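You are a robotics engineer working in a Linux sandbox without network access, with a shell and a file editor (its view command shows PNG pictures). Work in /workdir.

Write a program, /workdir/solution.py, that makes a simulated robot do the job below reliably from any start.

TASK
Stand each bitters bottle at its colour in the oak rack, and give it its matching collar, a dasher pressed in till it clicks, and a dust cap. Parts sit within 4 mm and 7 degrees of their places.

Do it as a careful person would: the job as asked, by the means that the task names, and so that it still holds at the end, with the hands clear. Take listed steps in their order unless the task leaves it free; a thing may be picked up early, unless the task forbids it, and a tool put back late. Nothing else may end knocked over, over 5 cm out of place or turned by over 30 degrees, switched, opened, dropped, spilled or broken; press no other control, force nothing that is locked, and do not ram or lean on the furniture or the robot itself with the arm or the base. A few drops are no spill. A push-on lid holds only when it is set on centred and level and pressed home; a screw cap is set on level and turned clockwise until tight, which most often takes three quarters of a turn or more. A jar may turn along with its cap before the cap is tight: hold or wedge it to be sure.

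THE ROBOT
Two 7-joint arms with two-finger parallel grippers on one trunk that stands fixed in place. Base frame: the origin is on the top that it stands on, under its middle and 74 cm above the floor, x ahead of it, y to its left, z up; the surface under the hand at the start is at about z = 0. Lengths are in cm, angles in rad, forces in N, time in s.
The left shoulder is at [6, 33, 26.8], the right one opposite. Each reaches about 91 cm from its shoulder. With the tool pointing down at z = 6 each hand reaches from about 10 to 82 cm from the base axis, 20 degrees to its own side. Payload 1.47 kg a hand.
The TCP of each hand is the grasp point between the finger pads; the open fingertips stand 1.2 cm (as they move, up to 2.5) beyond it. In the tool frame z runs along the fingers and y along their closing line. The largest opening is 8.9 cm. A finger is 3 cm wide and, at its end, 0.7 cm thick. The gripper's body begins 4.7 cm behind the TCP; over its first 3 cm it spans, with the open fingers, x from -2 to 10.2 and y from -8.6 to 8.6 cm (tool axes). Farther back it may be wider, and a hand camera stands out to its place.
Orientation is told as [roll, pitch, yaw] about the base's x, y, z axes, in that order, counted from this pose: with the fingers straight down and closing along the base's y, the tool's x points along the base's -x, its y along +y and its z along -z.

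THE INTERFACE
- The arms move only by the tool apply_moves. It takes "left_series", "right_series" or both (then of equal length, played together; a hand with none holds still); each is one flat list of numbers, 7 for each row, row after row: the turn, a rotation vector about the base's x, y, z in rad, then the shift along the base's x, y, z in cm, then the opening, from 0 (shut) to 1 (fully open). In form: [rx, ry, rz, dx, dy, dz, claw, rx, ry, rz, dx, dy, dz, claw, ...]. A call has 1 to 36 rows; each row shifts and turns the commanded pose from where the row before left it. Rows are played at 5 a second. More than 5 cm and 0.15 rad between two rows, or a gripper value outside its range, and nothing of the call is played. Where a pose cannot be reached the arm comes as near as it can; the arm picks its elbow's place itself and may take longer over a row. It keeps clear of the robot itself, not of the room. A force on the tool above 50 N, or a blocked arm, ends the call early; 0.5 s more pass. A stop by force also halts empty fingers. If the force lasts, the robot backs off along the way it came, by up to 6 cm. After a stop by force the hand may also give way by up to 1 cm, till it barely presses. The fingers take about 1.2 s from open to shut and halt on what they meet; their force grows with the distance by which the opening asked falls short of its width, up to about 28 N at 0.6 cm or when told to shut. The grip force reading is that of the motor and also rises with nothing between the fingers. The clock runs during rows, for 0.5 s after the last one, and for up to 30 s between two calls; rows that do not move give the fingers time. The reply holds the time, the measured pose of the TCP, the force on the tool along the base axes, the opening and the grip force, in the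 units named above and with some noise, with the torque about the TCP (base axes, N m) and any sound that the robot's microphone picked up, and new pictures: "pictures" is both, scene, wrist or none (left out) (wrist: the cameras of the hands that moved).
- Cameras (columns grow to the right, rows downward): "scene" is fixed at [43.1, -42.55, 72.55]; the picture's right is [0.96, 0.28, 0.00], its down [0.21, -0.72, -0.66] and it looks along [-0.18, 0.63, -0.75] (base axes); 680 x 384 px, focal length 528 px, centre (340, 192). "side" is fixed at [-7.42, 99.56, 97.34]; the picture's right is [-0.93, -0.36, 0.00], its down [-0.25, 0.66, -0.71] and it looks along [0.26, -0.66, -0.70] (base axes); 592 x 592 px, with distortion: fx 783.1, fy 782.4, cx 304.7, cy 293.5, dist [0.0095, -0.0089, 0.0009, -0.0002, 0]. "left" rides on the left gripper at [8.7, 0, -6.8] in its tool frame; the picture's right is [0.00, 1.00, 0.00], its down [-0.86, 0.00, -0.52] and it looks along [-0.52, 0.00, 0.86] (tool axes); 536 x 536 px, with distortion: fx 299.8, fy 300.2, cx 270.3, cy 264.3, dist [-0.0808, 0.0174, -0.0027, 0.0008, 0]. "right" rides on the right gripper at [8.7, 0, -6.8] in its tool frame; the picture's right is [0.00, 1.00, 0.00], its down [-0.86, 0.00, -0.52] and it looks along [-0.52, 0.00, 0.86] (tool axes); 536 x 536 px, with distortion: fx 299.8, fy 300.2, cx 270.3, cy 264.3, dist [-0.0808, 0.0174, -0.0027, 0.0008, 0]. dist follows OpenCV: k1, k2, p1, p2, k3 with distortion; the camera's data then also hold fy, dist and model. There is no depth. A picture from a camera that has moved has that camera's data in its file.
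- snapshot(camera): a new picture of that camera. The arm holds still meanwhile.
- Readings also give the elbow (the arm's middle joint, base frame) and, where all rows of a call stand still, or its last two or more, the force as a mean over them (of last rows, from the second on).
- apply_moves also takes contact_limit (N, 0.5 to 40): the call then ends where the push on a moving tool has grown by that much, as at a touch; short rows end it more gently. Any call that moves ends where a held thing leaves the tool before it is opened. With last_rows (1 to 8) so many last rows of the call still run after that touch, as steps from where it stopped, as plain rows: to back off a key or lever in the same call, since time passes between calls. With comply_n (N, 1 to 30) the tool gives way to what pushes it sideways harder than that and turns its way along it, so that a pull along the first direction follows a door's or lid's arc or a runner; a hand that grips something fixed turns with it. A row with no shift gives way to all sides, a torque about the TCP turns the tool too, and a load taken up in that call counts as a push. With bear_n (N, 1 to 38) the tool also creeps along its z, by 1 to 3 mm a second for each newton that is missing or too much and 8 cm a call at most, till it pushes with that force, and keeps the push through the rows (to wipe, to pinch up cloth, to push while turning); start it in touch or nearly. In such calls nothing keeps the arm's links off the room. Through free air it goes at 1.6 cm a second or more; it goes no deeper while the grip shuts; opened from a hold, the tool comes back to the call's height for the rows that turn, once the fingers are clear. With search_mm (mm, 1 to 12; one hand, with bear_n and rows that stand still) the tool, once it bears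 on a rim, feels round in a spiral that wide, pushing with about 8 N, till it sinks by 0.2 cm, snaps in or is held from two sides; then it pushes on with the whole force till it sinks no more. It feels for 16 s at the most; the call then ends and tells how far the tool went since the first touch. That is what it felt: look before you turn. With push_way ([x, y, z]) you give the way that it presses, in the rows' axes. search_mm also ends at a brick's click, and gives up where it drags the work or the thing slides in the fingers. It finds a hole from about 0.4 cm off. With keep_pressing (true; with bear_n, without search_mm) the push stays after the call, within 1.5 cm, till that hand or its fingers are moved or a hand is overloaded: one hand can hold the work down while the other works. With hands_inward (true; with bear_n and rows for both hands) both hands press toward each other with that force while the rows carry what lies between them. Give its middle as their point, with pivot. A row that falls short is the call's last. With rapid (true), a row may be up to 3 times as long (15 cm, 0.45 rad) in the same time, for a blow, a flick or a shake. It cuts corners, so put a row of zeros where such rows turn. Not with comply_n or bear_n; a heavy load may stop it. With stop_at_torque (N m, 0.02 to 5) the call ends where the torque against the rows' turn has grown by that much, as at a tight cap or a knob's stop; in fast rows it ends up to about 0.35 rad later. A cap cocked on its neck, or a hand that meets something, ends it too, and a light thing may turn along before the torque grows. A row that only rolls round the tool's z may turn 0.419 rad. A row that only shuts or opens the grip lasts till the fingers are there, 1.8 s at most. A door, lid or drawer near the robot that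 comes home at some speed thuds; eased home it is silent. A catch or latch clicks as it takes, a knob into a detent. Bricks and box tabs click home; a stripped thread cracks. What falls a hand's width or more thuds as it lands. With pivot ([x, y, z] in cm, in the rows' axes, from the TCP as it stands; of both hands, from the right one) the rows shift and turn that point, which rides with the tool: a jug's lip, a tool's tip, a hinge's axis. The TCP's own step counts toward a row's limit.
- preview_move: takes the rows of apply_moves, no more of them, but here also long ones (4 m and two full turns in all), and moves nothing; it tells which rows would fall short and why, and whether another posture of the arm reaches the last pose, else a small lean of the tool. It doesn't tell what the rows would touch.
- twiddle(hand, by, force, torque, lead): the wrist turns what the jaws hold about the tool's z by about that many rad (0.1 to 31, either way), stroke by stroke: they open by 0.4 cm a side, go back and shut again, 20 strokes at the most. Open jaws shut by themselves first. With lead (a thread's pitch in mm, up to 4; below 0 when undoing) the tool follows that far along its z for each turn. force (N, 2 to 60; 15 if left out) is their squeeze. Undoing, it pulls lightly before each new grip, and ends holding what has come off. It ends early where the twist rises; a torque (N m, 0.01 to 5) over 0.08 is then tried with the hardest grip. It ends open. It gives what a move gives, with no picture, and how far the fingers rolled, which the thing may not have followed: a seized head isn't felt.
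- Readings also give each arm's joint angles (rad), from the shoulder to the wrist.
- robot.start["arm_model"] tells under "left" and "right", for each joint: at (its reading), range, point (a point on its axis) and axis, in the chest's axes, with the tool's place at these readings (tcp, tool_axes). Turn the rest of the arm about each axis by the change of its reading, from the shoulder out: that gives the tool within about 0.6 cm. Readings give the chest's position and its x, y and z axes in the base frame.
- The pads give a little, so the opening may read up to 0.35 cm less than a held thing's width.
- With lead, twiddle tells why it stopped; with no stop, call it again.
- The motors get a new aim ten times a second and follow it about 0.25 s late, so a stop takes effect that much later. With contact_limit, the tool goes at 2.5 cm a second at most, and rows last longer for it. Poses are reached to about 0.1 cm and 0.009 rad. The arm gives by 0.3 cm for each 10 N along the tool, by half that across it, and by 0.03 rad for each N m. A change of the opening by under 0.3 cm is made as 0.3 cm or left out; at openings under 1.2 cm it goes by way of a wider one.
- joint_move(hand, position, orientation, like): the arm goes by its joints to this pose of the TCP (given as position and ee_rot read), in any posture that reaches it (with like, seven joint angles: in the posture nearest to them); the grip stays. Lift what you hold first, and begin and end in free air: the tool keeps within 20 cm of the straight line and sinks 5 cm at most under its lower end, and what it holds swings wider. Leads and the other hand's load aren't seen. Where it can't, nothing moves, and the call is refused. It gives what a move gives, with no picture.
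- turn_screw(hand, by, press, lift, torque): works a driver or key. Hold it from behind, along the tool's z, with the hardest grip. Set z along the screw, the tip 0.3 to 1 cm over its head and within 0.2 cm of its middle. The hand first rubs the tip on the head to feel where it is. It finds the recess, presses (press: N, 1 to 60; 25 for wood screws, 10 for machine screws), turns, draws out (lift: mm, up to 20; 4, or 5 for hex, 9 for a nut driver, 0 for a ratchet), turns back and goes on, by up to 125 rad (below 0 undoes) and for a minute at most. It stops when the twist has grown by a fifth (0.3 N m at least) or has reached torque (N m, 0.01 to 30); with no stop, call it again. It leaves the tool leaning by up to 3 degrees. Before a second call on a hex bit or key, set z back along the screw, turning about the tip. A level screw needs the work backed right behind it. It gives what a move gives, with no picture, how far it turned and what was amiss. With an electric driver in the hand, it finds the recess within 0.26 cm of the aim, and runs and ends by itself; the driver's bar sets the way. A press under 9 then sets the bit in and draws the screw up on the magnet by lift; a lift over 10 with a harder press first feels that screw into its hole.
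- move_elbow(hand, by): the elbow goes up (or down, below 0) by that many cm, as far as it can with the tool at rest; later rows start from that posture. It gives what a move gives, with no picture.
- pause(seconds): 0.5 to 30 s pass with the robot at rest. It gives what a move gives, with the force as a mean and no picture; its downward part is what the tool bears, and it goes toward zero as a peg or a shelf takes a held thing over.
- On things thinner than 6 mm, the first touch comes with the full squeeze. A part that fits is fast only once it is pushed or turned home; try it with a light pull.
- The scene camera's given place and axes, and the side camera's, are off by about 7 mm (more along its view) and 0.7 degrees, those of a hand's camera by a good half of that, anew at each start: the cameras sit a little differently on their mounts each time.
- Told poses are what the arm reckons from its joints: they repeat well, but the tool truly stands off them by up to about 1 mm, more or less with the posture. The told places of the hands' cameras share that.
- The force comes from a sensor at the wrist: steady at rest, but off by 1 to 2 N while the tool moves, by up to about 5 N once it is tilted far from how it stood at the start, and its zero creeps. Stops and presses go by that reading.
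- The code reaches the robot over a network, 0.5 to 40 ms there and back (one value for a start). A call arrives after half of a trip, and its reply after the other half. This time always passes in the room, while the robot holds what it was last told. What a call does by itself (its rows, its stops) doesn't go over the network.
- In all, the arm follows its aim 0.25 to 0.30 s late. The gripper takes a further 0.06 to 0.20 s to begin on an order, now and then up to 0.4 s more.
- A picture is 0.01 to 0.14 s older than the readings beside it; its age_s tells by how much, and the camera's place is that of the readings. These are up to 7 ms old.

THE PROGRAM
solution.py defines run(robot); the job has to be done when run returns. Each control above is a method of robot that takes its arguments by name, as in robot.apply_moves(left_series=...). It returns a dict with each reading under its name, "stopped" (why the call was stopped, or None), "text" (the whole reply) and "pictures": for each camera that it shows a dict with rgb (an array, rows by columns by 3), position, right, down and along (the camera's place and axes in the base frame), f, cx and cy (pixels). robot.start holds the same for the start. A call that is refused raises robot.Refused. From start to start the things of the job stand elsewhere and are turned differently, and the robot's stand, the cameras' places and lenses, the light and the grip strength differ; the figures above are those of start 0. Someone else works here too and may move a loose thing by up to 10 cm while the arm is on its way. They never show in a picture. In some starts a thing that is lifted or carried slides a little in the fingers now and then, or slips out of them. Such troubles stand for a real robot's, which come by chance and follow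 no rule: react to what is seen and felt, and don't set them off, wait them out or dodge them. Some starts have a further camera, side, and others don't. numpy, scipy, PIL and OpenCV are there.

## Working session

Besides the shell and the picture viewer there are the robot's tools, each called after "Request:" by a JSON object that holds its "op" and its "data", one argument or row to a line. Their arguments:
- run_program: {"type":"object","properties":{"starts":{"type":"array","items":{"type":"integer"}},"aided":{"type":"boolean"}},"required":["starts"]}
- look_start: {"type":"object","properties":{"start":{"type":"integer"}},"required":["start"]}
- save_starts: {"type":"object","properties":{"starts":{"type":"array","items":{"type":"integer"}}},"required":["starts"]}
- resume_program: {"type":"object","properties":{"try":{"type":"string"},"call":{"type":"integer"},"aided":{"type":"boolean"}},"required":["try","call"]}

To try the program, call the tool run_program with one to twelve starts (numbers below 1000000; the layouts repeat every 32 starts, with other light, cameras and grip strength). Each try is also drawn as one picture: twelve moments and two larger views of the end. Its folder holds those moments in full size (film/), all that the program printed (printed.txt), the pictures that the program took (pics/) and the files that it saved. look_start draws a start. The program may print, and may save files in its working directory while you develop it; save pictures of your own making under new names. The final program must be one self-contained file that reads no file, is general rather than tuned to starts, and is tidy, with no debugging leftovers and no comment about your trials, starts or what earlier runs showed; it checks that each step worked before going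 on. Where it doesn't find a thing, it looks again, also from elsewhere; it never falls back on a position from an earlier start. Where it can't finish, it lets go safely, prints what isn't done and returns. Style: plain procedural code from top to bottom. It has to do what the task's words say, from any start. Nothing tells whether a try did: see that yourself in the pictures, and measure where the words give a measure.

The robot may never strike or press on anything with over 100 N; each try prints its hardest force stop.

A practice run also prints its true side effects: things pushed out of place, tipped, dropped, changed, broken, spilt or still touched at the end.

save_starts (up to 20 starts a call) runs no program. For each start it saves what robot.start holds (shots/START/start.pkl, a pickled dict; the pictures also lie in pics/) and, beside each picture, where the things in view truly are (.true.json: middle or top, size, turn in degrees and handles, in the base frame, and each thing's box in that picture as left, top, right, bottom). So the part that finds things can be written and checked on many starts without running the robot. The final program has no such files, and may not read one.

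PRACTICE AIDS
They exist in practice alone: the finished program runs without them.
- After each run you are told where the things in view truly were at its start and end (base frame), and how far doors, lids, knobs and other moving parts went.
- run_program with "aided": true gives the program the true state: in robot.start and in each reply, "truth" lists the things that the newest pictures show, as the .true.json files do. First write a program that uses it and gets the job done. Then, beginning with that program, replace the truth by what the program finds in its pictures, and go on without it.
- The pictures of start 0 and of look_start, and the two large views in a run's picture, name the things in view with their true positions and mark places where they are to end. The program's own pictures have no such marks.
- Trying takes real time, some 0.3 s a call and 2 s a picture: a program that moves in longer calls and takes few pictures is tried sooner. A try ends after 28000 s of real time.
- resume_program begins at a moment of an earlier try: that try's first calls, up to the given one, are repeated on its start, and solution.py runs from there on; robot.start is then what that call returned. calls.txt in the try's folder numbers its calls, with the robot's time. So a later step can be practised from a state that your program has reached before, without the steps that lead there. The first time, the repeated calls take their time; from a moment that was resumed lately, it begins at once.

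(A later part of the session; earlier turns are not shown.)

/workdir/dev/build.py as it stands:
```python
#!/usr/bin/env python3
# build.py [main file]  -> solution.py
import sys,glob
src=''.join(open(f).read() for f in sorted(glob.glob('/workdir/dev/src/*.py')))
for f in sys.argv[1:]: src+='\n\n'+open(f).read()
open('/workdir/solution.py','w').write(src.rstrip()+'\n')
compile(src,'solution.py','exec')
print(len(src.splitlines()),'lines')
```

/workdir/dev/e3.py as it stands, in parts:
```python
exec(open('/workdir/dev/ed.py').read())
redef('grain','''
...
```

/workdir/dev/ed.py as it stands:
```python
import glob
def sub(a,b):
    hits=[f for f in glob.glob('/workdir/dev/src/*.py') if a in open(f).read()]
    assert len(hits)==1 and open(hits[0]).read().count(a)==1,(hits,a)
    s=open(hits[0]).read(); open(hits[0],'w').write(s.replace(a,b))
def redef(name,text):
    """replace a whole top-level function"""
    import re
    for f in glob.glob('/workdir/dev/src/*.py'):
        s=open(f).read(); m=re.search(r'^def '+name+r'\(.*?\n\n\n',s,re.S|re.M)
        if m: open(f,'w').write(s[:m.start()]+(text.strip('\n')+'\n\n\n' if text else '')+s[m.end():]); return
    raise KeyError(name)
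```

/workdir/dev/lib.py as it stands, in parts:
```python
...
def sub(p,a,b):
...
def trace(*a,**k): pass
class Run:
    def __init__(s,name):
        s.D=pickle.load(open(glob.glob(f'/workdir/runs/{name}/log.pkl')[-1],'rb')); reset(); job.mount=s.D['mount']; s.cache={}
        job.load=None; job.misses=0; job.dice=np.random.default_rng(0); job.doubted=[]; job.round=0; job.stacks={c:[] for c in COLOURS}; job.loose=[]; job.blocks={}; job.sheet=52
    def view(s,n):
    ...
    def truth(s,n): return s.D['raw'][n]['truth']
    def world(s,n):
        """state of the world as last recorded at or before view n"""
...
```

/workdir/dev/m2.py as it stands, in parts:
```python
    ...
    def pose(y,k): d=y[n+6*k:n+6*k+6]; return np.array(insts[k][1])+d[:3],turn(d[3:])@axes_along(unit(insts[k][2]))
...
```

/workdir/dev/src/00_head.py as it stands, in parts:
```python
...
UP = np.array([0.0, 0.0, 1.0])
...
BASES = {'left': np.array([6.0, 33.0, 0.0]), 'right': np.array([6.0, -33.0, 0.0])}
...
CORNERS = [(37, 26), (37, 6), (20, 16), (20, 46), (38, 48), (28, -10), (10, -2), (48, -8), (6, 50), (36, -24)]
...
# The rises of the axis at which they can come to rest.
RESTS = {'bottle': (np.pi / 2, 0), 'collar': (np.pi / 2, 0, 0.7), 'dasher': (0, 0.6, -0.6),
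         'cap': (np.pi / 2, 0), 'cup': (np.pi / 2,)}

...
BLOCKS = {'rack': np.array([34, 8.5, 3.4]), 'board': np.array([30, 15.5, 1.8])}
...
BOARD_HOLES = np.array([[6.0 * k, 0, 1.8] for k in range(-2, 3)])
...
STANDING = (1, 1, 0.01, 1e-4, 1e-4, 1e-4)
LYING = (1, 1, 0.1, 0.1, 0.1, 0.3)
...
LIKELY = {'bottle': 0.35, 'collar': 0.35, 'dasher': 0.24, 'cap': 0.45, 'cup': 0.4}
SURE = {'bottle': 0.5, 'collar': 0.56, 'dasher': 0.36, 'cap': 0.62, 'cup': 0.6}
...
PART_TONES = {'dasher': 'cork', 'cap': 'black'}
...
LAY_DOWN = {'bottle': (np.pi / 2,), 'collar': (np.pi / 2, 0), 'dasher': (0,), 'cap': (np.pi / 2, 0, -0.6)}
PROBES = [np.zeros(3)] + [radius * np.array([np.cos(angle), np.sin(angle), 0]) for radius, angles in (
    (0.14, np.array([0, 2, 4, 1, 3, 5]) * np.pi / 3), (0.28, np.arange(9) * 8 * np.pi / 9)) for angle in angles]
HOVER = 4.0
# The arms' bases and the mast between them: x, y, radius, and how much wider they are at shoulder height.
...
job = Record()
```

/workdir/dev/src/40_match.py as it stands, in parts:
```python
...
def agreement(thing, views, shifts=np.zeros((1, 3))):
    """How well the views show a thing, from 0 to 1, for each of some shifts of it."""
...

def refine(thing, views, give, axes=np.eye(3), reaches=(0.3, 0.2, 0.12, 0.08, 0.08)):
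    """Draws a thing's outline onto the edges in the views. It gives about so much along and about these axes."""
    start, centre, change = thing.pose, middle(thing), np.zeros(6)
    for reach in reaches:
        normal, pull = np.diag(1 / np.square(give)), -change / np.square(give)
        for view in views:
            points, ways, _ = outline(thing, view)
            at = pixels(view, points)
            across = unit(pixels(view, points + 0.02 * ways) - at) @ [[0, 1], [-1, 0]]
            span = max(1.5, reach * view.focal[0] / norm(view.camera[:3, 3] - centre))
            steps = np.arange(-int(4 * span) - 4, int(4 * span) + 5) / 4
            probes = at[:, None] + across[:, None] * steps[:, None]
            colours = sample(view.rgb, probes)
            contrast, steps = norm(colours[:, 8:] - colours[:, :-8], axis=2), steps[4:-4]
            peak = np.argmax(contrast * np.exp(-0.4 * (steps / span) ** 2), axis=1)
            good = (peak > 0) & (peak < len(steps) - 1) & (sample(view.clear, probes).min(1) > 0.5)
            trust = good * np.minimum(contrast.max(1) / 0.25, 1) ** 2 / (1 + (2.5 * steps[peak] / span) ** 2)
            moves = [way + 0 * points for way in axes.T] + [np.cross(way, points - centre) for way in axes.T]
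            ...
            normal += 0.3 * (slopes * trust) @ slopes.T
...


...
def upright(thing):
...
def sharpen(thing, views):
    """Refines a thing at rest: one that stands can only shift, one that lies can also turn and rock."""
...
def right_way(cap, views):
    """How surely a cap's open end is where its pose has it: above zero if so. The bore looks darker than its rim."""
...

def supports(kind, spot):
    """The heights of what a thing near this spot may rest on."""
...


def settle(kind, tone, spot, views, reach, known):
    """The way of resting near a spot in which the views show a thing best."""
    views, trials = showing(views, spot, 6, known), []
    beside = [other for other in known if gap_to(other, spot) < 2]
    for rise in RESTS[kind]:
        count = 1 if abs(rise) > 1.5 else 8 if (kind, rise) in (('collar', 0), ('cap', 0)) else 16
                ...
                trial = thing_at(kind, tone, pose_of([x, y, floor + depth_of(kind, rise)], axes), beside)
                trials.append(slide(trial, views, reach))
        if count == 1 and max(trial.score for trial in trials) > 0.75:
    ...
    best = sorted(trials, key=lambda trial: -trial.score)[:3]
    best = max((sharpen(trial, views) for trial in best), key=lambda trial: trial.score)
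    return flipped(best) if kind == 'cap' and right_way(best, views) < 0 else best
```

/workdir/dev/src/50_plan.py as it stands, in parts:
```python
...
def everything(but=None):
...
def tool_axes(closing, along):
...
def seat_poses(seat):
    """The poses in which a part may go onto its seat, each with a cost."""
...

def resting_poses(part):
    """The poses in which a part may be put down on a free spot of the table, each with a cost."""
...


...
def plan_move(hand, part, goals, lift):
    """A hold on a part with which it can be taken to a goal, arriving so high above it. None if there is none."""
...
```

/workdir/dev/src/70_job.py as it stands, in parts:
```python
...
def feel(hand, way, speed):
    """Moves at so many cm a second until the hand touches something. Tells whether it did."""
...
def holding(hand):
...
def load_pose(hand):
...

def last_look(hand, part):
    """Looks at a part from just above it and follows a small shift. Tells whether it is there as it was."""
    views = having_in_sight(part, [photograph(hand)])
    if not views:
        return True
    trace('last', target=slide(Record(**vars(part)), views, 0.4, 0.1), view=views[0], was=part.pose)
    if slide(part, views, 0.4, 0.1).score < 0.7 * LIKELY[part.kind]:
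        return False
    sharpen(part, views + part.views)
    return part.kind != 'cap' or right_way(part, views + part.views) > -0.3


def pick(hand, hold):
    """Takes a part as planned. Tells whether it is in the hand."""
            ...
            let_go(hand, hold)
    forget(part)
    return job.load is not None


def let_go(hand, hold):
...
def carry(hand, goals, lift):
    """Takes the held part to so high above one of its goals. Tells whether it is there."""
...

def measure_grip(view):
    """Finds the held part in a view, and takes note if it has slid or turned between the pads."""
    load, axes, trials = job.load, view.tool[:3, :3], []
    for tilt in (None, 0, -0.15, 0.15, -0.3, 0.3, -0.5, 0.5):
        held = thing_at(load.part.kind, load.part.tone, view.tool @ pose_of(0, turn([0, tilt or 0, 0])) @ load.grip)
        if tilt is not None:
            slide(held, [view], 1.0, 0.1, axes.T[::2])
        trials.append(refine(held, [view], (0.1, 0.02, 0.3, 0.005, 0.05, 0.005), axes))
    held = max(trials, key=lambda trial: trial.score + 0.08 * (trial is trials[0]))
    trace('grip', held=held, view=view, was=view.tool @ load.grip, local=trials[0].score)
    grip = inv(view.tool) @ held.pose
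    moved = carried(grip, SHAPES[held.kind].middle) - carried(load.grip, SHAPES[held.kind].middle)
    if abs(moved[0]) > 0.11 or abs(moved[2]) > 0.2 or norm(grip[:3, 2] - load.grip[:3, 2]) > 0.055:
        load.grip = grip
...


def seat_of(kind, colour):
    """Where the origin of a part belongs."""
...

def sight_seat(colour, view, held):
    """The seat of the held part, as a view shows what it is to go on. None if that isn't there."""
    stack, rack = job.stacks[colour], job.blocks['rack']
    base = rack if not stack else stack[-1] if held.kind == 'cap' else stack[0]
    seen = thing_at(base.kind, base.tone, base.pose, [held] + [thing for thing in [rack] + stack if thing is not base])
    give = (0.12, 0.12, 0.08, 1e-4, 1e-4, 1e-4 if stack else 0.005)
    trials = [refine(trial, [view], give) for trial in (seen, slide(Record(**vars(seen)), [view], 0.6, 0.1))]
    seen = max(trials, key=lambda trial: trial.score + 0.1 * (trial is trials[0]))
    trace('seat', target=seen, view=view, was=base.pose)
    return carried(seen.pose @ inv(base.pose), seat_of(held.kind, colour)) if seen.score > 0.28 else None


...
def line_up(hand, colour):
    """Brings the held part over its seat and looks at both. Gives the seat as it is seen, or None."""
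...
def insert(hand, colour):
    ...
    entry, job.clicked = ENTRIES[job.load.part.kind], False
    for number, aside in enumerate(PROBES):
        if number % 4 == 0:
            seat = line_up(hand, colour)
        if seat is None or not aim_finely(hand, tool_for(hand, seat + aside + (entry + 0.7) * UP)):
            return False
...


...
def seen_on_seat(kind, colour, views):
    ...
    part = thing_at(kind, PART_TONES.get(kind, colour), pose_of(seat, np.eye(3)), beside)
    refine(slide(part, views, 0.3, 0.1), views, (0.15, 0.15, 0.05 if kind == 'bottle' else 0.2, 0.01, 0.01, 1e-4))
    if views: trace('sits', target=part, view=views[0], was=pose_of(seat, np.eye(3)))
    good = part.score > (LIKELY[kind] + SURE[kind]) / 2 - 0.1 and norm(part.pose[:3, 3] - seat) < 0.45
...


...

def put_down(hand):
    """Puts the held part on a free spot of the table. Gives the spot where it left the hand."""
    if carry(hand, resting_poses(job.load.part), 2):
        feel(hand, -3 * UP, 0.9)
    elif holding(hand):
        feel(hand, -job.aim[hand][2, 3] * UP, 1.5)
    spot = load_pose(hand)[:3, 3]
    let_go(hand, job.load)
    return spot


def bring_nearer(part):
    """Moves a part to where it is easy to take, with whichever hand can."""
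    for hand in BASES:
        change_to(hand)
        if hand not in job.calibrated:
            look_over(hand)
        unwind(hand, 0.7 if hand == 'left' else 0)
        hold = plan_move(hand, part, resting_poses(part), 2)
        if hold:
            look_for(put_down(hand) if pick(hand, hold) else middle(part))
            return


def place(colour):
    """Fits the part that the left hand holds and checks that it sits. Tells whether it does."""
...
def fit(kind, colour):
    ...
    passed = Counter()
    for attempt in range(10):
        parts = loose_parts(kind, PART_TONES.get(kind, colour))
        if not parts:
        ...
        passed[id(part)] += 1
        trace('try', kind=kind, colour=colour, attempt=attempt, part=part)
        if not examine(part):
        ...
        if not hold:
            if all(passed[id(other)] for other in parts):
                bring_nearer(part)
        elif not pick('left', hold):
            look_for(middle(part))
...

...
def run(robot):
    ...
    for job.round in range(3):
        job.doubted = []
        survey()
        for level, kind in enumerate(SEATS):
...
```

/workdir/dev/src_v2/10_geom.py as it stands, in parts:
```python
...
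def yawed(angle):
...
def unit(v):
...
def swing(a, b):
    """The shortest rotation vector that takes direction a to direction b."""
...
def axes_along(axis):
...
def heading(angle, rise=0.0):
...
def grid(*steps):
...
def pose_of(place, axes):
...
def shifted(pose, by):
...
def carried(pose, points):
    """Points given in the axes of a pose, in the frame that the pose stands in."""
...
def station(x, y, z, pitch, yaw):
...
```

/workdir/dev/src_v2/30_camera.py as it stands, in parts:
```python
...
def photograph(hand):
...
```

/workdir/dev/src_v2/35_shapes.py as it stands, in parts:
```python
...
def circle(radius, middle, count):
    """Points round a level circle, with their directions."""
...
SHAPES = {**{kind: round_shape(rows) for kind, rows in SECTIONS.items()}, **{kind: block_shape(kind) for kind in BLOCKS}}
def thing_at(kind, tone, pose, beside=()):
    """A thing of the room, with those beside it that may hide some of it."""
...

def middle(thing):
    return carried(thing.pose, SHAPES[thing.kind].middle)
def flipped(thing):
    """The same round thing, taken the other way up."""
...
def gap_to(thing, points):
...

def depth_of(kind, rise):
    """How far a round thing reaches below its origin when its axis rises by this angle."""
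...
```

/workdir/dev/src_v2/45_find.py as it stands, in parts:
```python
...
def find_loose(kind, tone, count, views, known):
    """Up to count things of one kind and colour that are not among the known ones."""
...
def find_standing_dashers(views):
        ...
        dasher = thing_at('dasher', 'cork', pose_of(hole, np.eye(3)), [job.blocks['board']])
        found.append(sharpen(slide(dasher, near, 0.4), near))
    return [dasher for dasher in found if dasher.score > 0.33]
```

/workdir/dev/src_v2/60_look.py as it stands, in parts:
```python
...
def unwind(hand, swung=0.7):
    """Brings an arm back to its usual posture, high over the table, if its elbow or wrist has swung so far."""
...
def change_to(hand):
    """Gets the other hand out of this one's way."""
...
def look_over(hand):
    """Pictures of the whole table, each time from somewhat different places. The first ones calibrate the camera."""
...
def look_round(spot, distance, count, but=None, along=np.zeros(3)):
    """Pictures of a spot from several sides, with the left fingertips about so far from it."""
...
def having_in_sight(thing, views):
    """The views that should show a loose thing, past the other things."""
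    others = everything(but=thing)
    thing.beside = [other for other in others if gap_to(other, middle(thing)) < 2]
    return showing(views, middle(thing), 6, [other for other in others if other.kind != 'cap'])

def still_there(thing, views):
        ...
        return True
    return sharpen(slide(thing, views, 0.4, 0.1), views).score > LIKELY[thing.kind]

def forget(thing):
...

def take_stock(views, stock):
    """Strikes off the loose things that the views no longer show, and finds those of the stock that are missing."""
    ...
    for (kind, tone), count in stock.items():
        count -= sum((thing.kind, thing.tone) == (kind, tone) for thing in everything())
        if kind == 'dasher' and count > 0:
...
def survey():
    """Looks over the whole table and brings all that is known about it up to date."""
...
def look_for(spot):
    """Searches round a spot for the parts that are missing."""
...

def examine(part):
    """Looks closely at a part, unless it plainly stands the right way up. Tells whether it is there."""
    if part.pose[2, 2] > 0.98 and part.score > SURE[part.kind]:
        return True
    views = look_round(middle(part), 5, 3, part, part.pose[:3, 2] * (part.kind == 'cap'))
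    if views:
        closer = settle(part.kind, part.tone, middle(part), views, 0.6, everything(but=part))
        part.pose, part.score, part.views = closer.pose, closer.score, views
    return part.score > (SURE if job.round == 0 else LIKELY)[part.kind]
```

View /workdir/runs/014_start14/film.png

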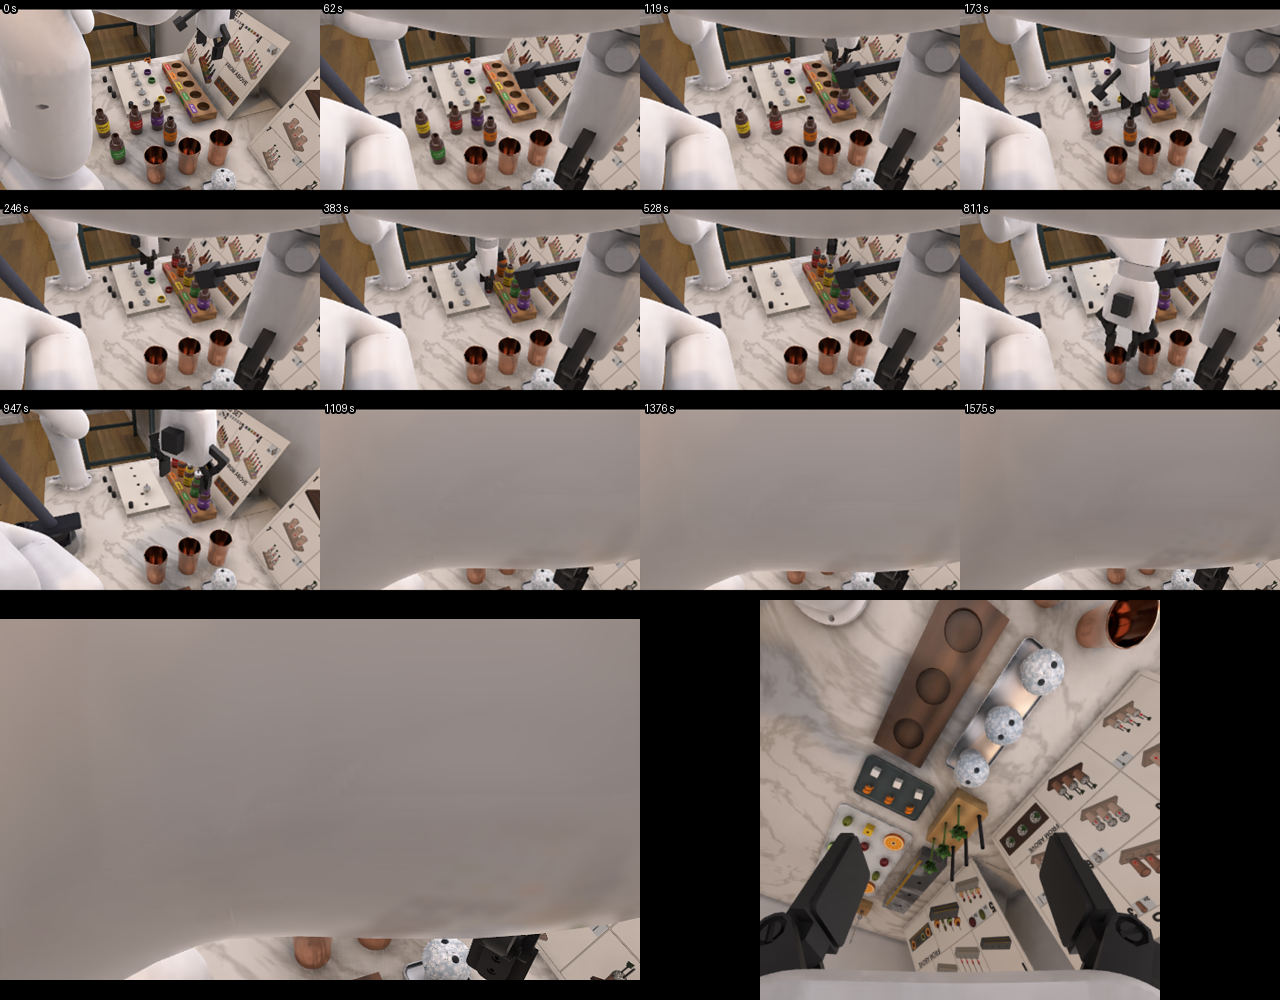

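```bash
cd /workdir/dev; cat > e4.py <<'EOF'
exec(open('/workdir/dev/ed.py').read())
sub("'dasher': (0, 0.6, -0.6),\n","'dasher': (np.pi / 2, 0, 0.6, -0.6),\n")
sub("""PROBES = [np.zeros(3)] + [radius * np.array([np.cos(angle), np.sin(angle), 0]) for radius, angles in (
    (0.14, np.array([0, 2, 4, 1, 3, 5]) * np.pi / 3), (0.28, np.arange(9) * 8 * np.pi / 9)) for angle in angles]
""","""# Where a part is tried when it meets a rim: along the pads, where the camera tells least, and across them.
PROBES = [(0, 0), (0.15, 0), (-0.15, 0), (0.3, 0), (-0.3, 0), (0, 0.13), (0, -0.13), (0, 0), (0.45, 0), (-0.45, 0),
          (0.15, 0.15), (-0.15, -0.15), (0.15, -0.15), (-0.15, 0.15), (0.6, 0), (-0.6, 0)]
""")
sub('''def middle(thing):''','''def twin(thing):
    return Record(**vars(thing))


def middle(thing):''')
sub('''def depth_of(kind, rise):''','''def neighbours(spot, things):
    return [thing for thing in things if gap_to(thing, spot) < (5 if thing.kind in BLOCKS else 2.5)]


def depth_of(kind, rise):''')
sub('''def refine(thing, views, give, axes=np.eye(3), reaches=(0.3, 0.2, 0.12, 0.08, 0.08)):
    """Draws a thing's outline onto the edges in the views. It gives about so much along and about these axes."""
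    start, centre, change = thing.pose, middle(thing), np.zeros(6)
    for reach in reaches:
''','''def refine(thing, views, give, axes=np.eye(3), home=None):
    """Draws a thing's outline onto the edges in the views. It gives so much from home along and about these axes."""
    start = thing.pose if home is None else home
    centre = carried(start, SHAPES[thing.kind].middle)
    change = np.r_[(middle(thing) - centre) @ axes, 0, 0, 0]
    for reach in (0.3, 0.2, 0.12, 0.08, 0.08):
''')
redef('slide','''
def slide(thing, views, reach, step=0.1, ways=np.eye(3)[:2]):
    """Moves a thing along some directions to where the views show it best."""
    steps = np.arange(-round(reach / step), round(reach / step) + 1) * step
    shifts = grid(*[steps] * len(ways)) @ ways
    scores = agreement(thing, views, shifts)
    best = np.argmax(scores - 0.02 * norm(shifts, axis=1))
    thing.pose, thing.score = shifted(thing.pose, shifts[best]), float(scores[best])
    return thing


def trace_from(thing, views, give, reach, ways, axes=np.eye(3)):
    """A thing as the views show it near its pose: right there, unless it plainly lies farther along these ways."""
    near = refine(twin(thing), views, give, axes)
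    far = refine(slide(twin(thing), views, reach, ways=ways), views, give, axes, thing.pose)
    return far if far.score > near.score + 0.07 else near
'''.replace('trace_from','locate'))
sub('''def supports(kind, spot):''','''def righted(thing, views):
    """A cap with its open end where the views show it; any other thing as it is."""
    if thing.kind == 'cap' and right_way(thing, views) < 0:
        return sharpen(slide(flipped(thing), views, 0.2), views)
    return thing


def supports(kind, spot):''')
sub("""    beside = [other for other in known if gap_to(other, spot) < 2]
    for rise""","""    beside = neighbours(spot, known)
    for rise""")
sub("trials.append(slide(trial, views, reach))","trials.append(slide(trial, views, reach, 0.2))")
sub("""    best = max((sharpen(trial, views) for trial in best), key=lambda trial: trial.score)
    return flipped(best) if kind == 'cap' and right_way(best, views) < 0 else best
""","""    return righted(max((sharpen(trial, views) for trial in best), key=lambda trial: trial.score), views)
""")
sub("""    thing.beside = [other for other in others if gap_to(other, middle(thing)) < 2]
""","""    thing.beside = neighbours(middle(thing), others)
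""")
sub("return sharpen(slide(thing, views, 0.4, 0.1), views).score","return sharpen(slide(thing, views, 0.4), views).score")
redef('examine','''
def examine(part):
    """Looks closely at a part, unless it plainly stands the right way up. Tells whether it is there."""
    if part.views or (part.pose[2, 2] > 0.98 and part.score > SURE[part.kind]):
        return True
    part.views = views = look_round(middle(part), 5, 3, part, part.pose[:3, 2] * (part.kind == 'cap'))
    if not views:
        return part.score > SURE[part.kind]
    part.beside = neighbours(middle(part), everything(but=part))
    same = righted(sharpen(slide(twin(part), views, 0.4), views), views)
    other = settle(part.kind, part.tone, middle(part), views, 0.6, everything(but=part))
    best = other if other.score > same.score + 0.04 else same
    part.pose, part.score = best.pose, best.score
    return part.score > LIKELY[part.kind] + 0.07 * (job.round == 0)
''')
redef('last_look','''
def last_look(hand, part):
    """Looks at a part from just above it and follows a small shift. Tells whether it is there as it was."""
    views = having_in_sight(part, [photograph(hand)])
    if not views:
        return True
    trace('last', target=slide(twin(part), views, 0.4), view=views[0], was=part.pose)
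    if slide(twin(part), views, 0.4).score < LIKELY[part.kind] * (1 - 0.06 * job.misses):
        return False
    part.pose = locate(part, views + part.views, STANDING if upright(part) else LYING, 0.4, np.eye(3)[:2]).pose
    return part.kind != 'cap' or right_way(part, views + part.views) > -0.3
''')
redef('measure_grip','''
def measure_grip(view):
    """Finds the held part, which is about upright, in a view, and takes note if it has slid between the pads."""
    load = job.load
    was = thing_at(load.part.kind, load.part.tone, view.tool @ load.grip)
    axes = tool_axes(view.tool[:3, 1], unit(np.cross(np.cross(view.tool[:3, 1], UP), view.tool[:3, 1])))
    held = locate(was, [view], (0.05, 0.02, 0.3, 0.005, 0.03, 0.005), 1.5, axes.T[2:], axes)
    trace('grip', held=held, view=view, was=was.pose)
    moved = (middle(held) - middle(was)) @ axes
    if abs(moved[0]) > 0.11 or abs(moved[2]) > 0.2 or norm(held.pose[:3, 2] - was.pose[:3, 2]) > 0.055:
        load.grip = inv(view.tool) @ held.pose
    return held
''')
redef('sight_seat','''
def sight_seat(colour, view, held):
    """The seat of the held part, as a view shows what it is to go on. None if that isn't there."""
    stack, rack = job.stacks[colour], job.blocks['rack']
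    base = rack if not stack else stack[-1] if held.kind == 'cap' else stack[0]
    seen = thing_at(base.kind, base.tone, base.pose, [held] + [thing for thing in [rack] + stack if thing is not base])
    seen = locate(seen, [view], (0.12, 0.12, 0.08, 1e-4, 1e-4, 1e-4 if stack else 0.005), 0.6, np.eye(3)[:2])
    trace('seat', target=seen, view=view, was=base.pose)
    return carried(seen.pose @ inv(base.pose), seat_of(held.kind, colour)) if seen.score > 0.28 else None
''')
sub("""    for number, aside in enumerate(PROBES):
        if number % 4 == 0:
            seat = line_up(hand, colour)
""","""    for number, (along, across) in enumerate(PROBES):
        if along == across == 0:
            seat = line_up(hand, colour)
        closing = unit(job.aim[hand][:3, 1] * [1, 1, 0])
        aside = along * np.cross(closing, UP) + across * closing
""")
sub("""    refine(slide(part, views, 0.3, 0.1), views, (0.15, 0.15, 0.05 if kind == 'bottle' else 0.2, 0.01, 0.01, 1e-4))
""","""    part = locate(part, views, (0.15, 0.15, 0.05 if kind == 'bottle' else 0.2, 0.01, 0.01, 1e-4), 0.3, np.eye(3)[:2])
""")
redef('resting_poses','''
def free_spot(part):
    spots = grid(np.arange(20, 39, 2), np.arange(-10, 30, 2), [1])
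    rings = spots[:, None] + np.vstack([circle(radius, 0, 16)[:, :3] for radius in (2.5, 5, 7.5)])
    crowding = sum((gap_to(thing, rings) < 1) @ np.repeat([9, 3, 1], 16) for thing in everything(but=part))
    return spots[np.argmin(crowding + 0.3 * norm(spots - [31, 10, 0], axis=1))]


def resting_poses(part):
    """The poses in which a part may be put down on a free spot, or a dasher in a free hole, each with a cost."""
    spot, poses = free_spot(part), []
    for cost, rise in enumerate(LAY_DOWN[part.kind]):
        for bearing, roll in grid(np.arange(1 if rise > 1.5 else 8) * np.pi / 4, np.arange(24) * np.pi / 12):
            axes = axes_along(heading(bearing, rise)) @ yawed(roll)
            x, y, _ = spot - axes @ SHAPES[part.kind].middle
            facing_away = 1 - axes[:, 2] @ unit(spot - BASES['left'])
            poses.append((0.5 * (cost + facing_away), pose_of([x, y, depth_of(part.kind, rise)], axes)))
    for hole in carried(job.blocks['board'].pose, BOARD_HOLES) if part.kind == 'dasher' else ():
        if all(gap_to(thing, hole + 0.5 * UP) > 2 for thing in job.loose if thing is not part):
            poses += seat_poses(hole)
    return poses
''')
redef('put_down','''
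def put_down(hand):
    """Puts the held part on a free spot, in whatever pose if need be. Gives the spot where it left the hand."""
    part, grip = job.load.part, job.load.grip
    anyhow = [(0, station(*free_spot(part) + 11 * UP, 0, yaw) @ grip) for yaw in np.arange(12) * np.pi / 6]
    if carry(hand, resting_poses(part), 2) or (holding(hand) and carry(hand, anyhow, 2)) or holding(hand):
        feel(hand, -job.aim[hand][2, 3] * UP, 1.0)
    spot = load_pose(hand)[:3, 3]
    let_go(hand, job.load)
    return spot
''')
redef('bring_nearer','''
def bring_nearer(part):
    """Moves a part to where it is easy to take, with whichever hand can. Tells whether one could try."""
    for hand in BASES:
        change_to(hand)
        if hand not in job.calibrated:
            look_over(hand)
        unwind(hand, 0.7 if hand == 'left' else 0)
        hold = plan_move(hand, part, resting_poses(part), 2)
        if hold:
            look_for(put_down(hand) if pick(hand, hold) else middle(part))
            return True
    return False
''')
sub("""    for attempt in range(10):
        parts = loose_parts""","""    for job.misses in range(10):
        parts = loose_parts""")
sub("attempt=attempt","attempt=job.misses")
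sub("""            if all(passed[id(other)] for other in parts):
                bring_nearer(part)
""","""            if all(passed[id(other)] for other in parts) and not bring_nearer(part):
                job.stuck.append(part)
""")
sub("""    forget(part)
    return job.load is not None""","""    forget(part)
    job.stuck = []
    return job.load is not None""")
sub("""        job.doubted = []
""","""        job.doubted, job.stuck = [], []
""")
sub("""def take_stock(views, stock):""","""def at_hand(things, sort):
    \"\"\"The things of a kind and colour, without those that no hand can get at for now.\"\"\"
    return [thing for thing in things if (thing.kind, thing.tone) == sort and id(thing) not in map(id, job.stuck)]


def take_stock(views, stock):""")
sub("count -= sum((thing.kind, thing.tone) == (kind, tone) for thing in everything())","count -= len(at_hand(everything(), (kind, tone)))")
redef('loose_parts','''
def loose_parts(sort):
    """The loose parts of a sort. While none is known, the table is searched: as a whole, then corner by corner."""
    if not at_hand(job.loose, sort):
        survey()
    for spot in CORNERS:
        if not at_hand(job.loose, sort):
            look_for(spot)
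    return at_hand(job.loose, sort)
''')
sub("loose_parts(kind, PART_TONES.get(kind, colour))","loose_parts((kind, PART_TONES.get(kind, colour)))")
sub("found.append(sharpen(slide(dasher, near, 0.4), near))","found.append(sharpen(slide(dasher, near, 0.4, 0.2), near))")
EOF
python3 e4.py; sed -i 's/job.misses=0;/job.misses=0; job.stuck=[];/' lib.py; grep -n "slide(" src/*.py | cut -c1-170; cat t9.py
```

```text
src/40_match.py:104:def slide(thing, views, reach, step=0.1, ways=np.eye(3)[:2]):
src/40_match.py:117:    far = refine(slide(twin(thing), views, reach, ways=ways), views, give, axes, thing.pose)
src/40_match.py:149:        return sharpen(slide(flipped(thing), views, 0.2), views)
src/40_match.py:172:                trials.append(slide(trial, views, reach, 0.2))
src/45_find.py:95:        found.append(sharpen(slide(dasher, near, 0.4, 0.2), near))
src/60_look.py:86:    return sharpen(slide(thing, views, 0.4), views).score > LIKELY[thing.kind]
src/60_look.py:155:    same = righted(sharpen(slide(twin(part), views, 0.4), views), views)
src/70_job.py:33:    trace('last', target=slide(twin(part), views, 0.4), view=views[0], was=part.pose)
src/70_job.py:34:    if slide(twin(part), views, 0.4).score < LIKELY[part.kind] * (1 - 0.06 * job.misses):
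exec(open('/workdir/dev/lib.py').read())
for run in sys.argv[1:]:
    R=Run(run); V=R.views(0,10); t=time.time()
    look_over=lambda h:V
    job.holes={}; survey(); print(run,round(time.time()-t),job.holes.values(),[round(b.score,2) for b in job.blocks.values()])
    T=R.truth(9) or truth_of(int(run.split('start')[1]))
    for k in LIKELY: print(k,[round(x.score,2) for x in job.loose if x.kind==k])
    for x in job.loose:
        s=vs_truth(x,T)
        if 'BAD' in s or x.pose[2,2]<.98: print('  ',s)
```

```bash
cd /workdir/dev; python3 - <<'EOF'
exec(open('/workdir/dev/ed.py').read())
sub("""PROBES = [(0, 0), (0.15, 0), (-0.15, 0), (0.3, 0), (-0.3, 0), (0, 0.13), (0, -0.13), (0, 0), (0.45, 0), (-0.45, 0),
          (0.15, 0.15), (-0.15, -0.15), (0.15, -0.15), (-0.15, 0.15), (0.6, 0), (-0.6, 0)]
""","""PROBES = [(0, 0), (0.15, 0), (-0.15, 0), (0.3, 0), (-0.3, 0), (0, 0), (0, 0.13), (0, -0.13), (0.45, 0), (-0.45, 0),
          (0, 0), (0.15, 0.15), (-0.15, -0.15), (0.15, -0.15), (-0.15, 0.15), (0.6, 0), (-0.6, 0)]
""")
EOF
cat > t10.py <<'EOF'
exec(open('/workdir/dev/lib.py').read())
for run in sorted(glob.glob('/workdir/runs/'+sys.argv[1])):
    R=Run(run.split('/')[-1]); last=None; E=[]
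    for e in R.D['ev']:
        if e[0]!='grip': continue
        v=R.view(e[1]); was=thing_at(e[2],e[3],e[5])
        job.load=Record(part=was,grip=inv(v.tool)@e[5]); got=measure_grip(v)
        y=v.tool[:3,1]; A=tool_axes(y,unit(np.cross(np.cross(y,UP),y)))
        m=[x for x in R.truth(e[1]) or [] if e[2] in x['name'] and norm(middle(was)-x['centre'])<2]
        d=(middle(got)-middle(was))@A; r=np.degrees(swing(was.pose[:3,2],got.pose[:3,2])@A)[1]
        t=(m[0]['centre']-middle(was))@A if m else np.zeros(3)
        if m: E.append(d-t)
        if abs(d).max()>0.17 or abs(t).max()>0.2 or (m and m[0]['tilt']>2) or abs(r)>3:
            print(run[-2:],e[1],e[2],f'{got.score:.2f}',d.round(2),round(r),'true',t.round(2) if m else None,m[0]['tilt'] if m else '','slant',round(np.degrees(np.arcsin(v.tool[2,0]))))
        R.cache.clear()
    print('   rms',np.sqrt(np.mean(np.square(E),0)).round(2))
EOF
python3 t10.py '014_*'
```

```text
14 38 collar 0.41 [ 0.01 -0.    0.04] 0 true [ 0.01 -0.01  0.03] 180 slant 0
14 41 dasher 0.68 [-0.   -0.   -0.33] 0 true None  slant 0
14 104 cap 0.46 [-0.01 -0.    0.1 ] 0 true [-0.29 -0.05  0.07] 0 slant -30
14 105 cap 0.49 [-0.    0.    0.01] 1 true [-0.86 -0.01  0.1 ] 10 slant -40
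14 106 cap 0.50 [-0.    0.    0.01] 0 true [-0.79 -0.03  0.12] 10 slant -40
14 107 cap 0.49 [-0.    0.    0.01] 0 true [-0.76 -0.03  0.14] 10 slant -40
   rms [0.35 0.04 0.06]
16 11 bottle 0.56 [ 0.   -0.01 -0.02] 0 true [-0.21 -0.17  0.05] 0 slant 0
16 17 bottle 0.80 [-0.    0.   -0.06] 0 true [-0.22  0.01  0.08] 0 slant 0
16 33 collar 0.65 [-0.01 -0.    0.01] 0 true [-0.47 -0.01  0.46] 3 slant 4
16 34 collar 0.65 [-0.01 -0.    0.03] 0 true [-0.5   0.01  0.44] 2 slant 4
16 35 collar 0.64 [-0.02 -0.    0.03] -1 true [-0.52 -0.03  0.43] 1 slant 4
   rms [0.24 0.08 0.19]
23 59 collar 0.67 [-0.01 -0.01  0.03] 0 true [-0.4   0.    0.45] 3 slant 4
23 60 collar 0.67 [-0.01 -0.01  0.03] -1 true [-0.35  0.03  0.44] 2 slant 4
23 61 collar 0.67 [-0.02 -0.    0.04] -1 true [-0.37  0.02  0.43] 1 slant 4
23 89 cap 0.27 [ 0.    0.   -0.09] 0 true [ 0.37 -0.03  0.19] 25 slant -58
23 90 cap 0.51 [ 0.   -0.    0.03] 0 true [-0.51 -0.01  0.16] 9 slant -42
   rms [0.2  0.04 0.17]
28 41 collar 0.64 [0.02 0.   0.31] -1 true [-0.    0.02  0.3 ] 1 slant 0
28 66 cap 0.51 [-0.   -0.    0.02] 1 true [-0.85  0.02  0.14] 10 slant -40
28 67 cap 0.47 [-0.   -0.    0.02] 1 true [-0.82 -0.03  0.13] 10 slant -40
28 68 cap 0.50 [-0.   -0.    0.02] 0 true [-0.88 -0.03  0.18] 10 slant -40
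28 69 cap 0.54 [-0.   -0.    0.02] 1 true [-0.82 -0.02  0.15] 10 slant -40
   rms [0.38 0.03 0.08]
t6 24 bottle 0.68 [-0.01  0.01  0.04] 0 true [-0.48  0.01  0.4 ] 2 slant 1
t6 25 bottle 0.68 [-0.01  0.01  0.02] 0 true [-0.5   0.04  0.41] 2 slant 1
t6 26 bottle 0.68 [-0.01  0.01  0.02] 1 true [-0.54 -0.03  0.32] 2 slant 1
t6 42 collar 0.77 [-0.02  0.    0.02] -1 true [-0.37 -0.08  0.43] 2 slant 4
   rms [0.21 0.05 0.17]
   rms [0.05 0.03 0.05]
```

```bash
cd /workdir/dev; cat > t23.py <<'EOF'
exec(open('/workdir/dev/lib.py').read())
for run in sorted(glob.glob('/workdir/runs/'+sys.argv[1])):
    R=Run(run.split('/')[-1]); ev=R.D['ev']
    for i,e in enumerate(ev):
        if e[0]!='last' or e[2]=='dasher': continue
        g=ev[i+1] if i+1<len(ev) and ev[i+1][0]=='grip' else None
        v=R.view(e[1]); was=thing_at(e[2],e[3],e[5],[thing_at(*b) for b in e[6]])
        m=[x for x in R.truth(e[1]) or [] if e[2] in x['name'] and norm(middle(was)-x['centre'])<1]
        if not m or not g: continue
        got=locate(was,[v],STANDING if upright(was) else LYING,0.4,np.eye(3)[:2]); A=v.tool[:3,:3]
        w=R.view(g[1]); h=thing_at(g[2],g[3],g[5]); m2=[x for x in R.truth(g[1]) or [] if e[2] in x['name'] and norm(middle(h)-x['centre'])<2]
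        if not m2: continue
        e3=(middle(h)-m2[0]['centre'])@w.tool[:3,:3]
        sl=round(np.degrees(np.arcsin(v.tool[2,0])))
        if abs(sl)>5 or abs(e3).max()>0.17: print(run[-2:],e[1],e[2],'slant',sl,'survey err',((middle(was)-m[0]['centre'])@A).round(2),'last err',((middle(got)-m[0]['centre'])@A).round(2),'grip err',e3.round(2),m[0]['tilt'],m2[0]['tilt'])
        R.cache.clear()
EOF
python3 t23.py '014_*'
```

```text
14 97 cap slant -15 survey err [ 0.01  0.02 -0.  ] last err [-0.03 -0.01  0.01] grip err [-0.01  0.03 -0.02] 0 0
14 100 cap slant -15 survey err [ 0.02  0.02 -0.01] last err [-0.01  0.    0.  ] grip err [ 0.    0.05 -0.1 ] 0 0
14 103 cap slant -30 survey err [ 0.01  0.03 -0.01] last err [-0.08 -0.02  0.05] grip err [-0.21  0.05  0.2 ] 0 0
16 10 bottle slant 0 survey err [-0.13  0.15  0.  ] last err [-0.11  0.12  0.  ] grip err [-0.21  0.17  0.05] 0 0
16 16 bottle slant 0 survey err [-0.15 -0.03  0.  ] last err [-0.14 -0.06  0.  ] grip err [-0.22 -0.01  0.08] 0 0
16 25 collar slant 0 survey err [-0.09  0.    0.05] last err [-0.03 -0.02  0.05] grip err [-0.19  0.03  0.03] 0 0
16 61 cap slant -15 survey err [-0.03 -0.05  0.01] last err [-0.05 -0.05  0.01] grip err [ 0.02 -0.16  0.05] 0 0
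16 64 cap slant -30 survey err [-0.09 -0.1   0.06] last err [-0.08 -0.08  0.05] grip err [ 0.02 -0.11  0.07] 0 0
16 296 cap slant 15 survey err [0.18 0.06 0.09] last err [0.05 0.09 0.07] grip err [ 0.1   0.06 -0.06] 90 0
23 81 cap slant -15 survey err [ 0.01  0.03 -0.01] last err [-0.05 -0.01  0.01] grip err [-0.01  0.05  0.02] 0 0
23 84 cap slant -15 survey err [-0.14  0.07  0.04] last err [-0.05  0.02  0.01] grip err [-0.12  0.    0.04] 0 0
23 87 cap slant -30 survey err [ 0.02  0.06 -0.01] last err [-0.08  0.01  0.05] grip err [-0.03 -0.   -0.02] 0 0
23 104 cap slant -30 survey err [-0.05  0.03  0.03] last err [-0.09  0.01  0.05] grip err [-0.02 -0.03 -0.03] 0 0
23 155 cap slant -15 survey err [-0.05 -0.04  0.04] last err [-0.07 -0.02  0.07] grip err [-0.01 -0.04 -0.13] 90 0
28 40 collar slant 0 survey err [ 0.07 -0.03  0.05] last err [ 0.04 -0.06  0.05] grip err [-0.   -0.02  0.3 ] 0 1
28 61 cap slant -15 survey err [-0.01 -0.04  0.  ] last err [-0.04  0.    0.01] grip err [-0.06 -0.02 -0.04] 0 0
28 64 cap slant -30 survey err [ 0.05 -0.04 -0.03] last err [ 0.02 -0.01 -0.01] grip err [-0.11  0.01  0.01] 0 1
28 132 cap slant 15 survey err [-0.   -0.01  0.01] last err [-0.02  0.    0.03] grip err [-0.08 -0.04 -0.01] 90 1
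28 146 cap slant 15 survey err [-0.02 -0.06  0.  ] last err [-0.   -0.05  0.02] grip err [-0.17  0.02  0.01] 90 1
t6 16 bottle slant -15 survey err [-0.01 -0.01  0.  ] last err [ 0.   -0.03 -0.  ] grip err [ 0.01 -0.07  0.01] 0 0
t6 92 cap slant -15 survey err [-0.    0.02  0.  ] last err [-0.    0.03  0.  ] grip err [ 0.01 -0.03 -0.02] 0 0
t6 95 cap slant -15 survey err [-0.02 -0.03  0.01] last err [ 0.   -0.04  0.  ] grip err [-0.01 -0.06  0.01] 0 0
t6 268 cap slant 15 survey err [-0.    0.    0.02] last err [-0.01 -0.02  0.03] grip err [-0.03  0.09  0.09] 90 0
t6 285 cap slant 14 survey err [ 0.12 -0.01  0.11] last err [0.01 0.02 0.1 ] grip err [-0.   -0.06  0.02] 90 1
t8 16 bottle slant -15 survey err [-0.07  0.02  0.02] last err [-0.05  0.02  0.01] grip err [ 0.03 -0.06  0.03] 0 0
t8 37 collar slant -14 survey err [0.02 0.09 0.02] last err [-0.02  0.1   0.08] grip err [ 0.04 -0.03  0.04] 90 1
t8 58 cap slant -15 survey err [ 0.03  0.04 -0.01] last err [-0.02  0.01  0.01] grip err [-0.07 -0.04  0.17] 0 1
t8 61 cap slant -15 survey err [-0.01  0.01  0.  ] last err [-0.  0.  0.] grip err [-0.08  0.03  0.01] 0 0
t8 107 cap slant 14 survey err [ 0.1  -0.01 -0.02] last err [-0.03  0.02 -0.04] grip err [-0.13 -0.02 -0.04] 90 0
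t8 124 cap slant 15 survey err [ 0.05 -0.01 -0.03] last err [ 0.03 -0.01 -0.03] grip err [0.01 0.01 0.03] 90 0
```

```bash
cd /workdir/dev; python3 t9.py 014_start16 014_start6 2>&1 | tail -30; python3 - <<'EOF'
exec(open('/workdir/dev/lib.py').read())
R=Run('014_start14'); T=R.world(60); V=R.views(55,65); job.loose=[t for t in job.loose if t.kind!='dasher']
for x in find_loose('dasher','cork',1,V,everything()): print(middle(x),x.pose[:3,2],x.score)
EOF
python3 build.py x_dev.py
```

```text
014_start16 14 dict_values([np.int64(0), np.int64(1), np.int64(2), np.int64(3), np.int64(4)]) [0.83, 0.81]
bottle [0.65, 0.75, 0.79, 0.64, 0.64]
collar [0.75, 0.73, 0.82, 0.78, 0.77]
dasher [0.55, 0.57, 0.61, 0.58, 0.58]
cap [0.82, 0.8, 0.79, 0.7, 0.68]
cup [0.7, 0.43]
   cap    black  [16.35 25.36  0.85] tilt 90 sc 0.70 err [0.15 0.16 0.05] T90
   cap    black  [15.36 27.58  0.84] tilt 89 sc 0.68 err [0.06 0.18 0.04] T90
014_start6 19 dict_values([np.int64(0), np.int64(1), np.int64(2), np.int64(3), np.int64(4)]) [0.81, 0.83]
bottle [0.58, 0.71, 0.79, 0.74, 0.58]
collar [0.73, 0.7, 0.8, 0.76, 0.78]
dasher [0.59, 0.59, 0.58, 0.54, 0.51]
cap [0.79, 0.78, 0.78, 0.74, 0.57]
cup [0.55, 0.54, 0.4]
   cap    black  [19.26 15.52  0.83] tilt 88 sc 0.74 err [ 0.06  0.02 -0.07] T90
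   cap    black  [20.52 32.45  0.82] tilt 91 sc 0.57 err [0.22 0.05 0.02] T90
   dasher cork   [24.48 38.81  1.5 ] tilt 57 sc 0.51
[31.064 15.981  3.716] [-0.  0.  1.] 0.38724306049122587
1515 lines
```

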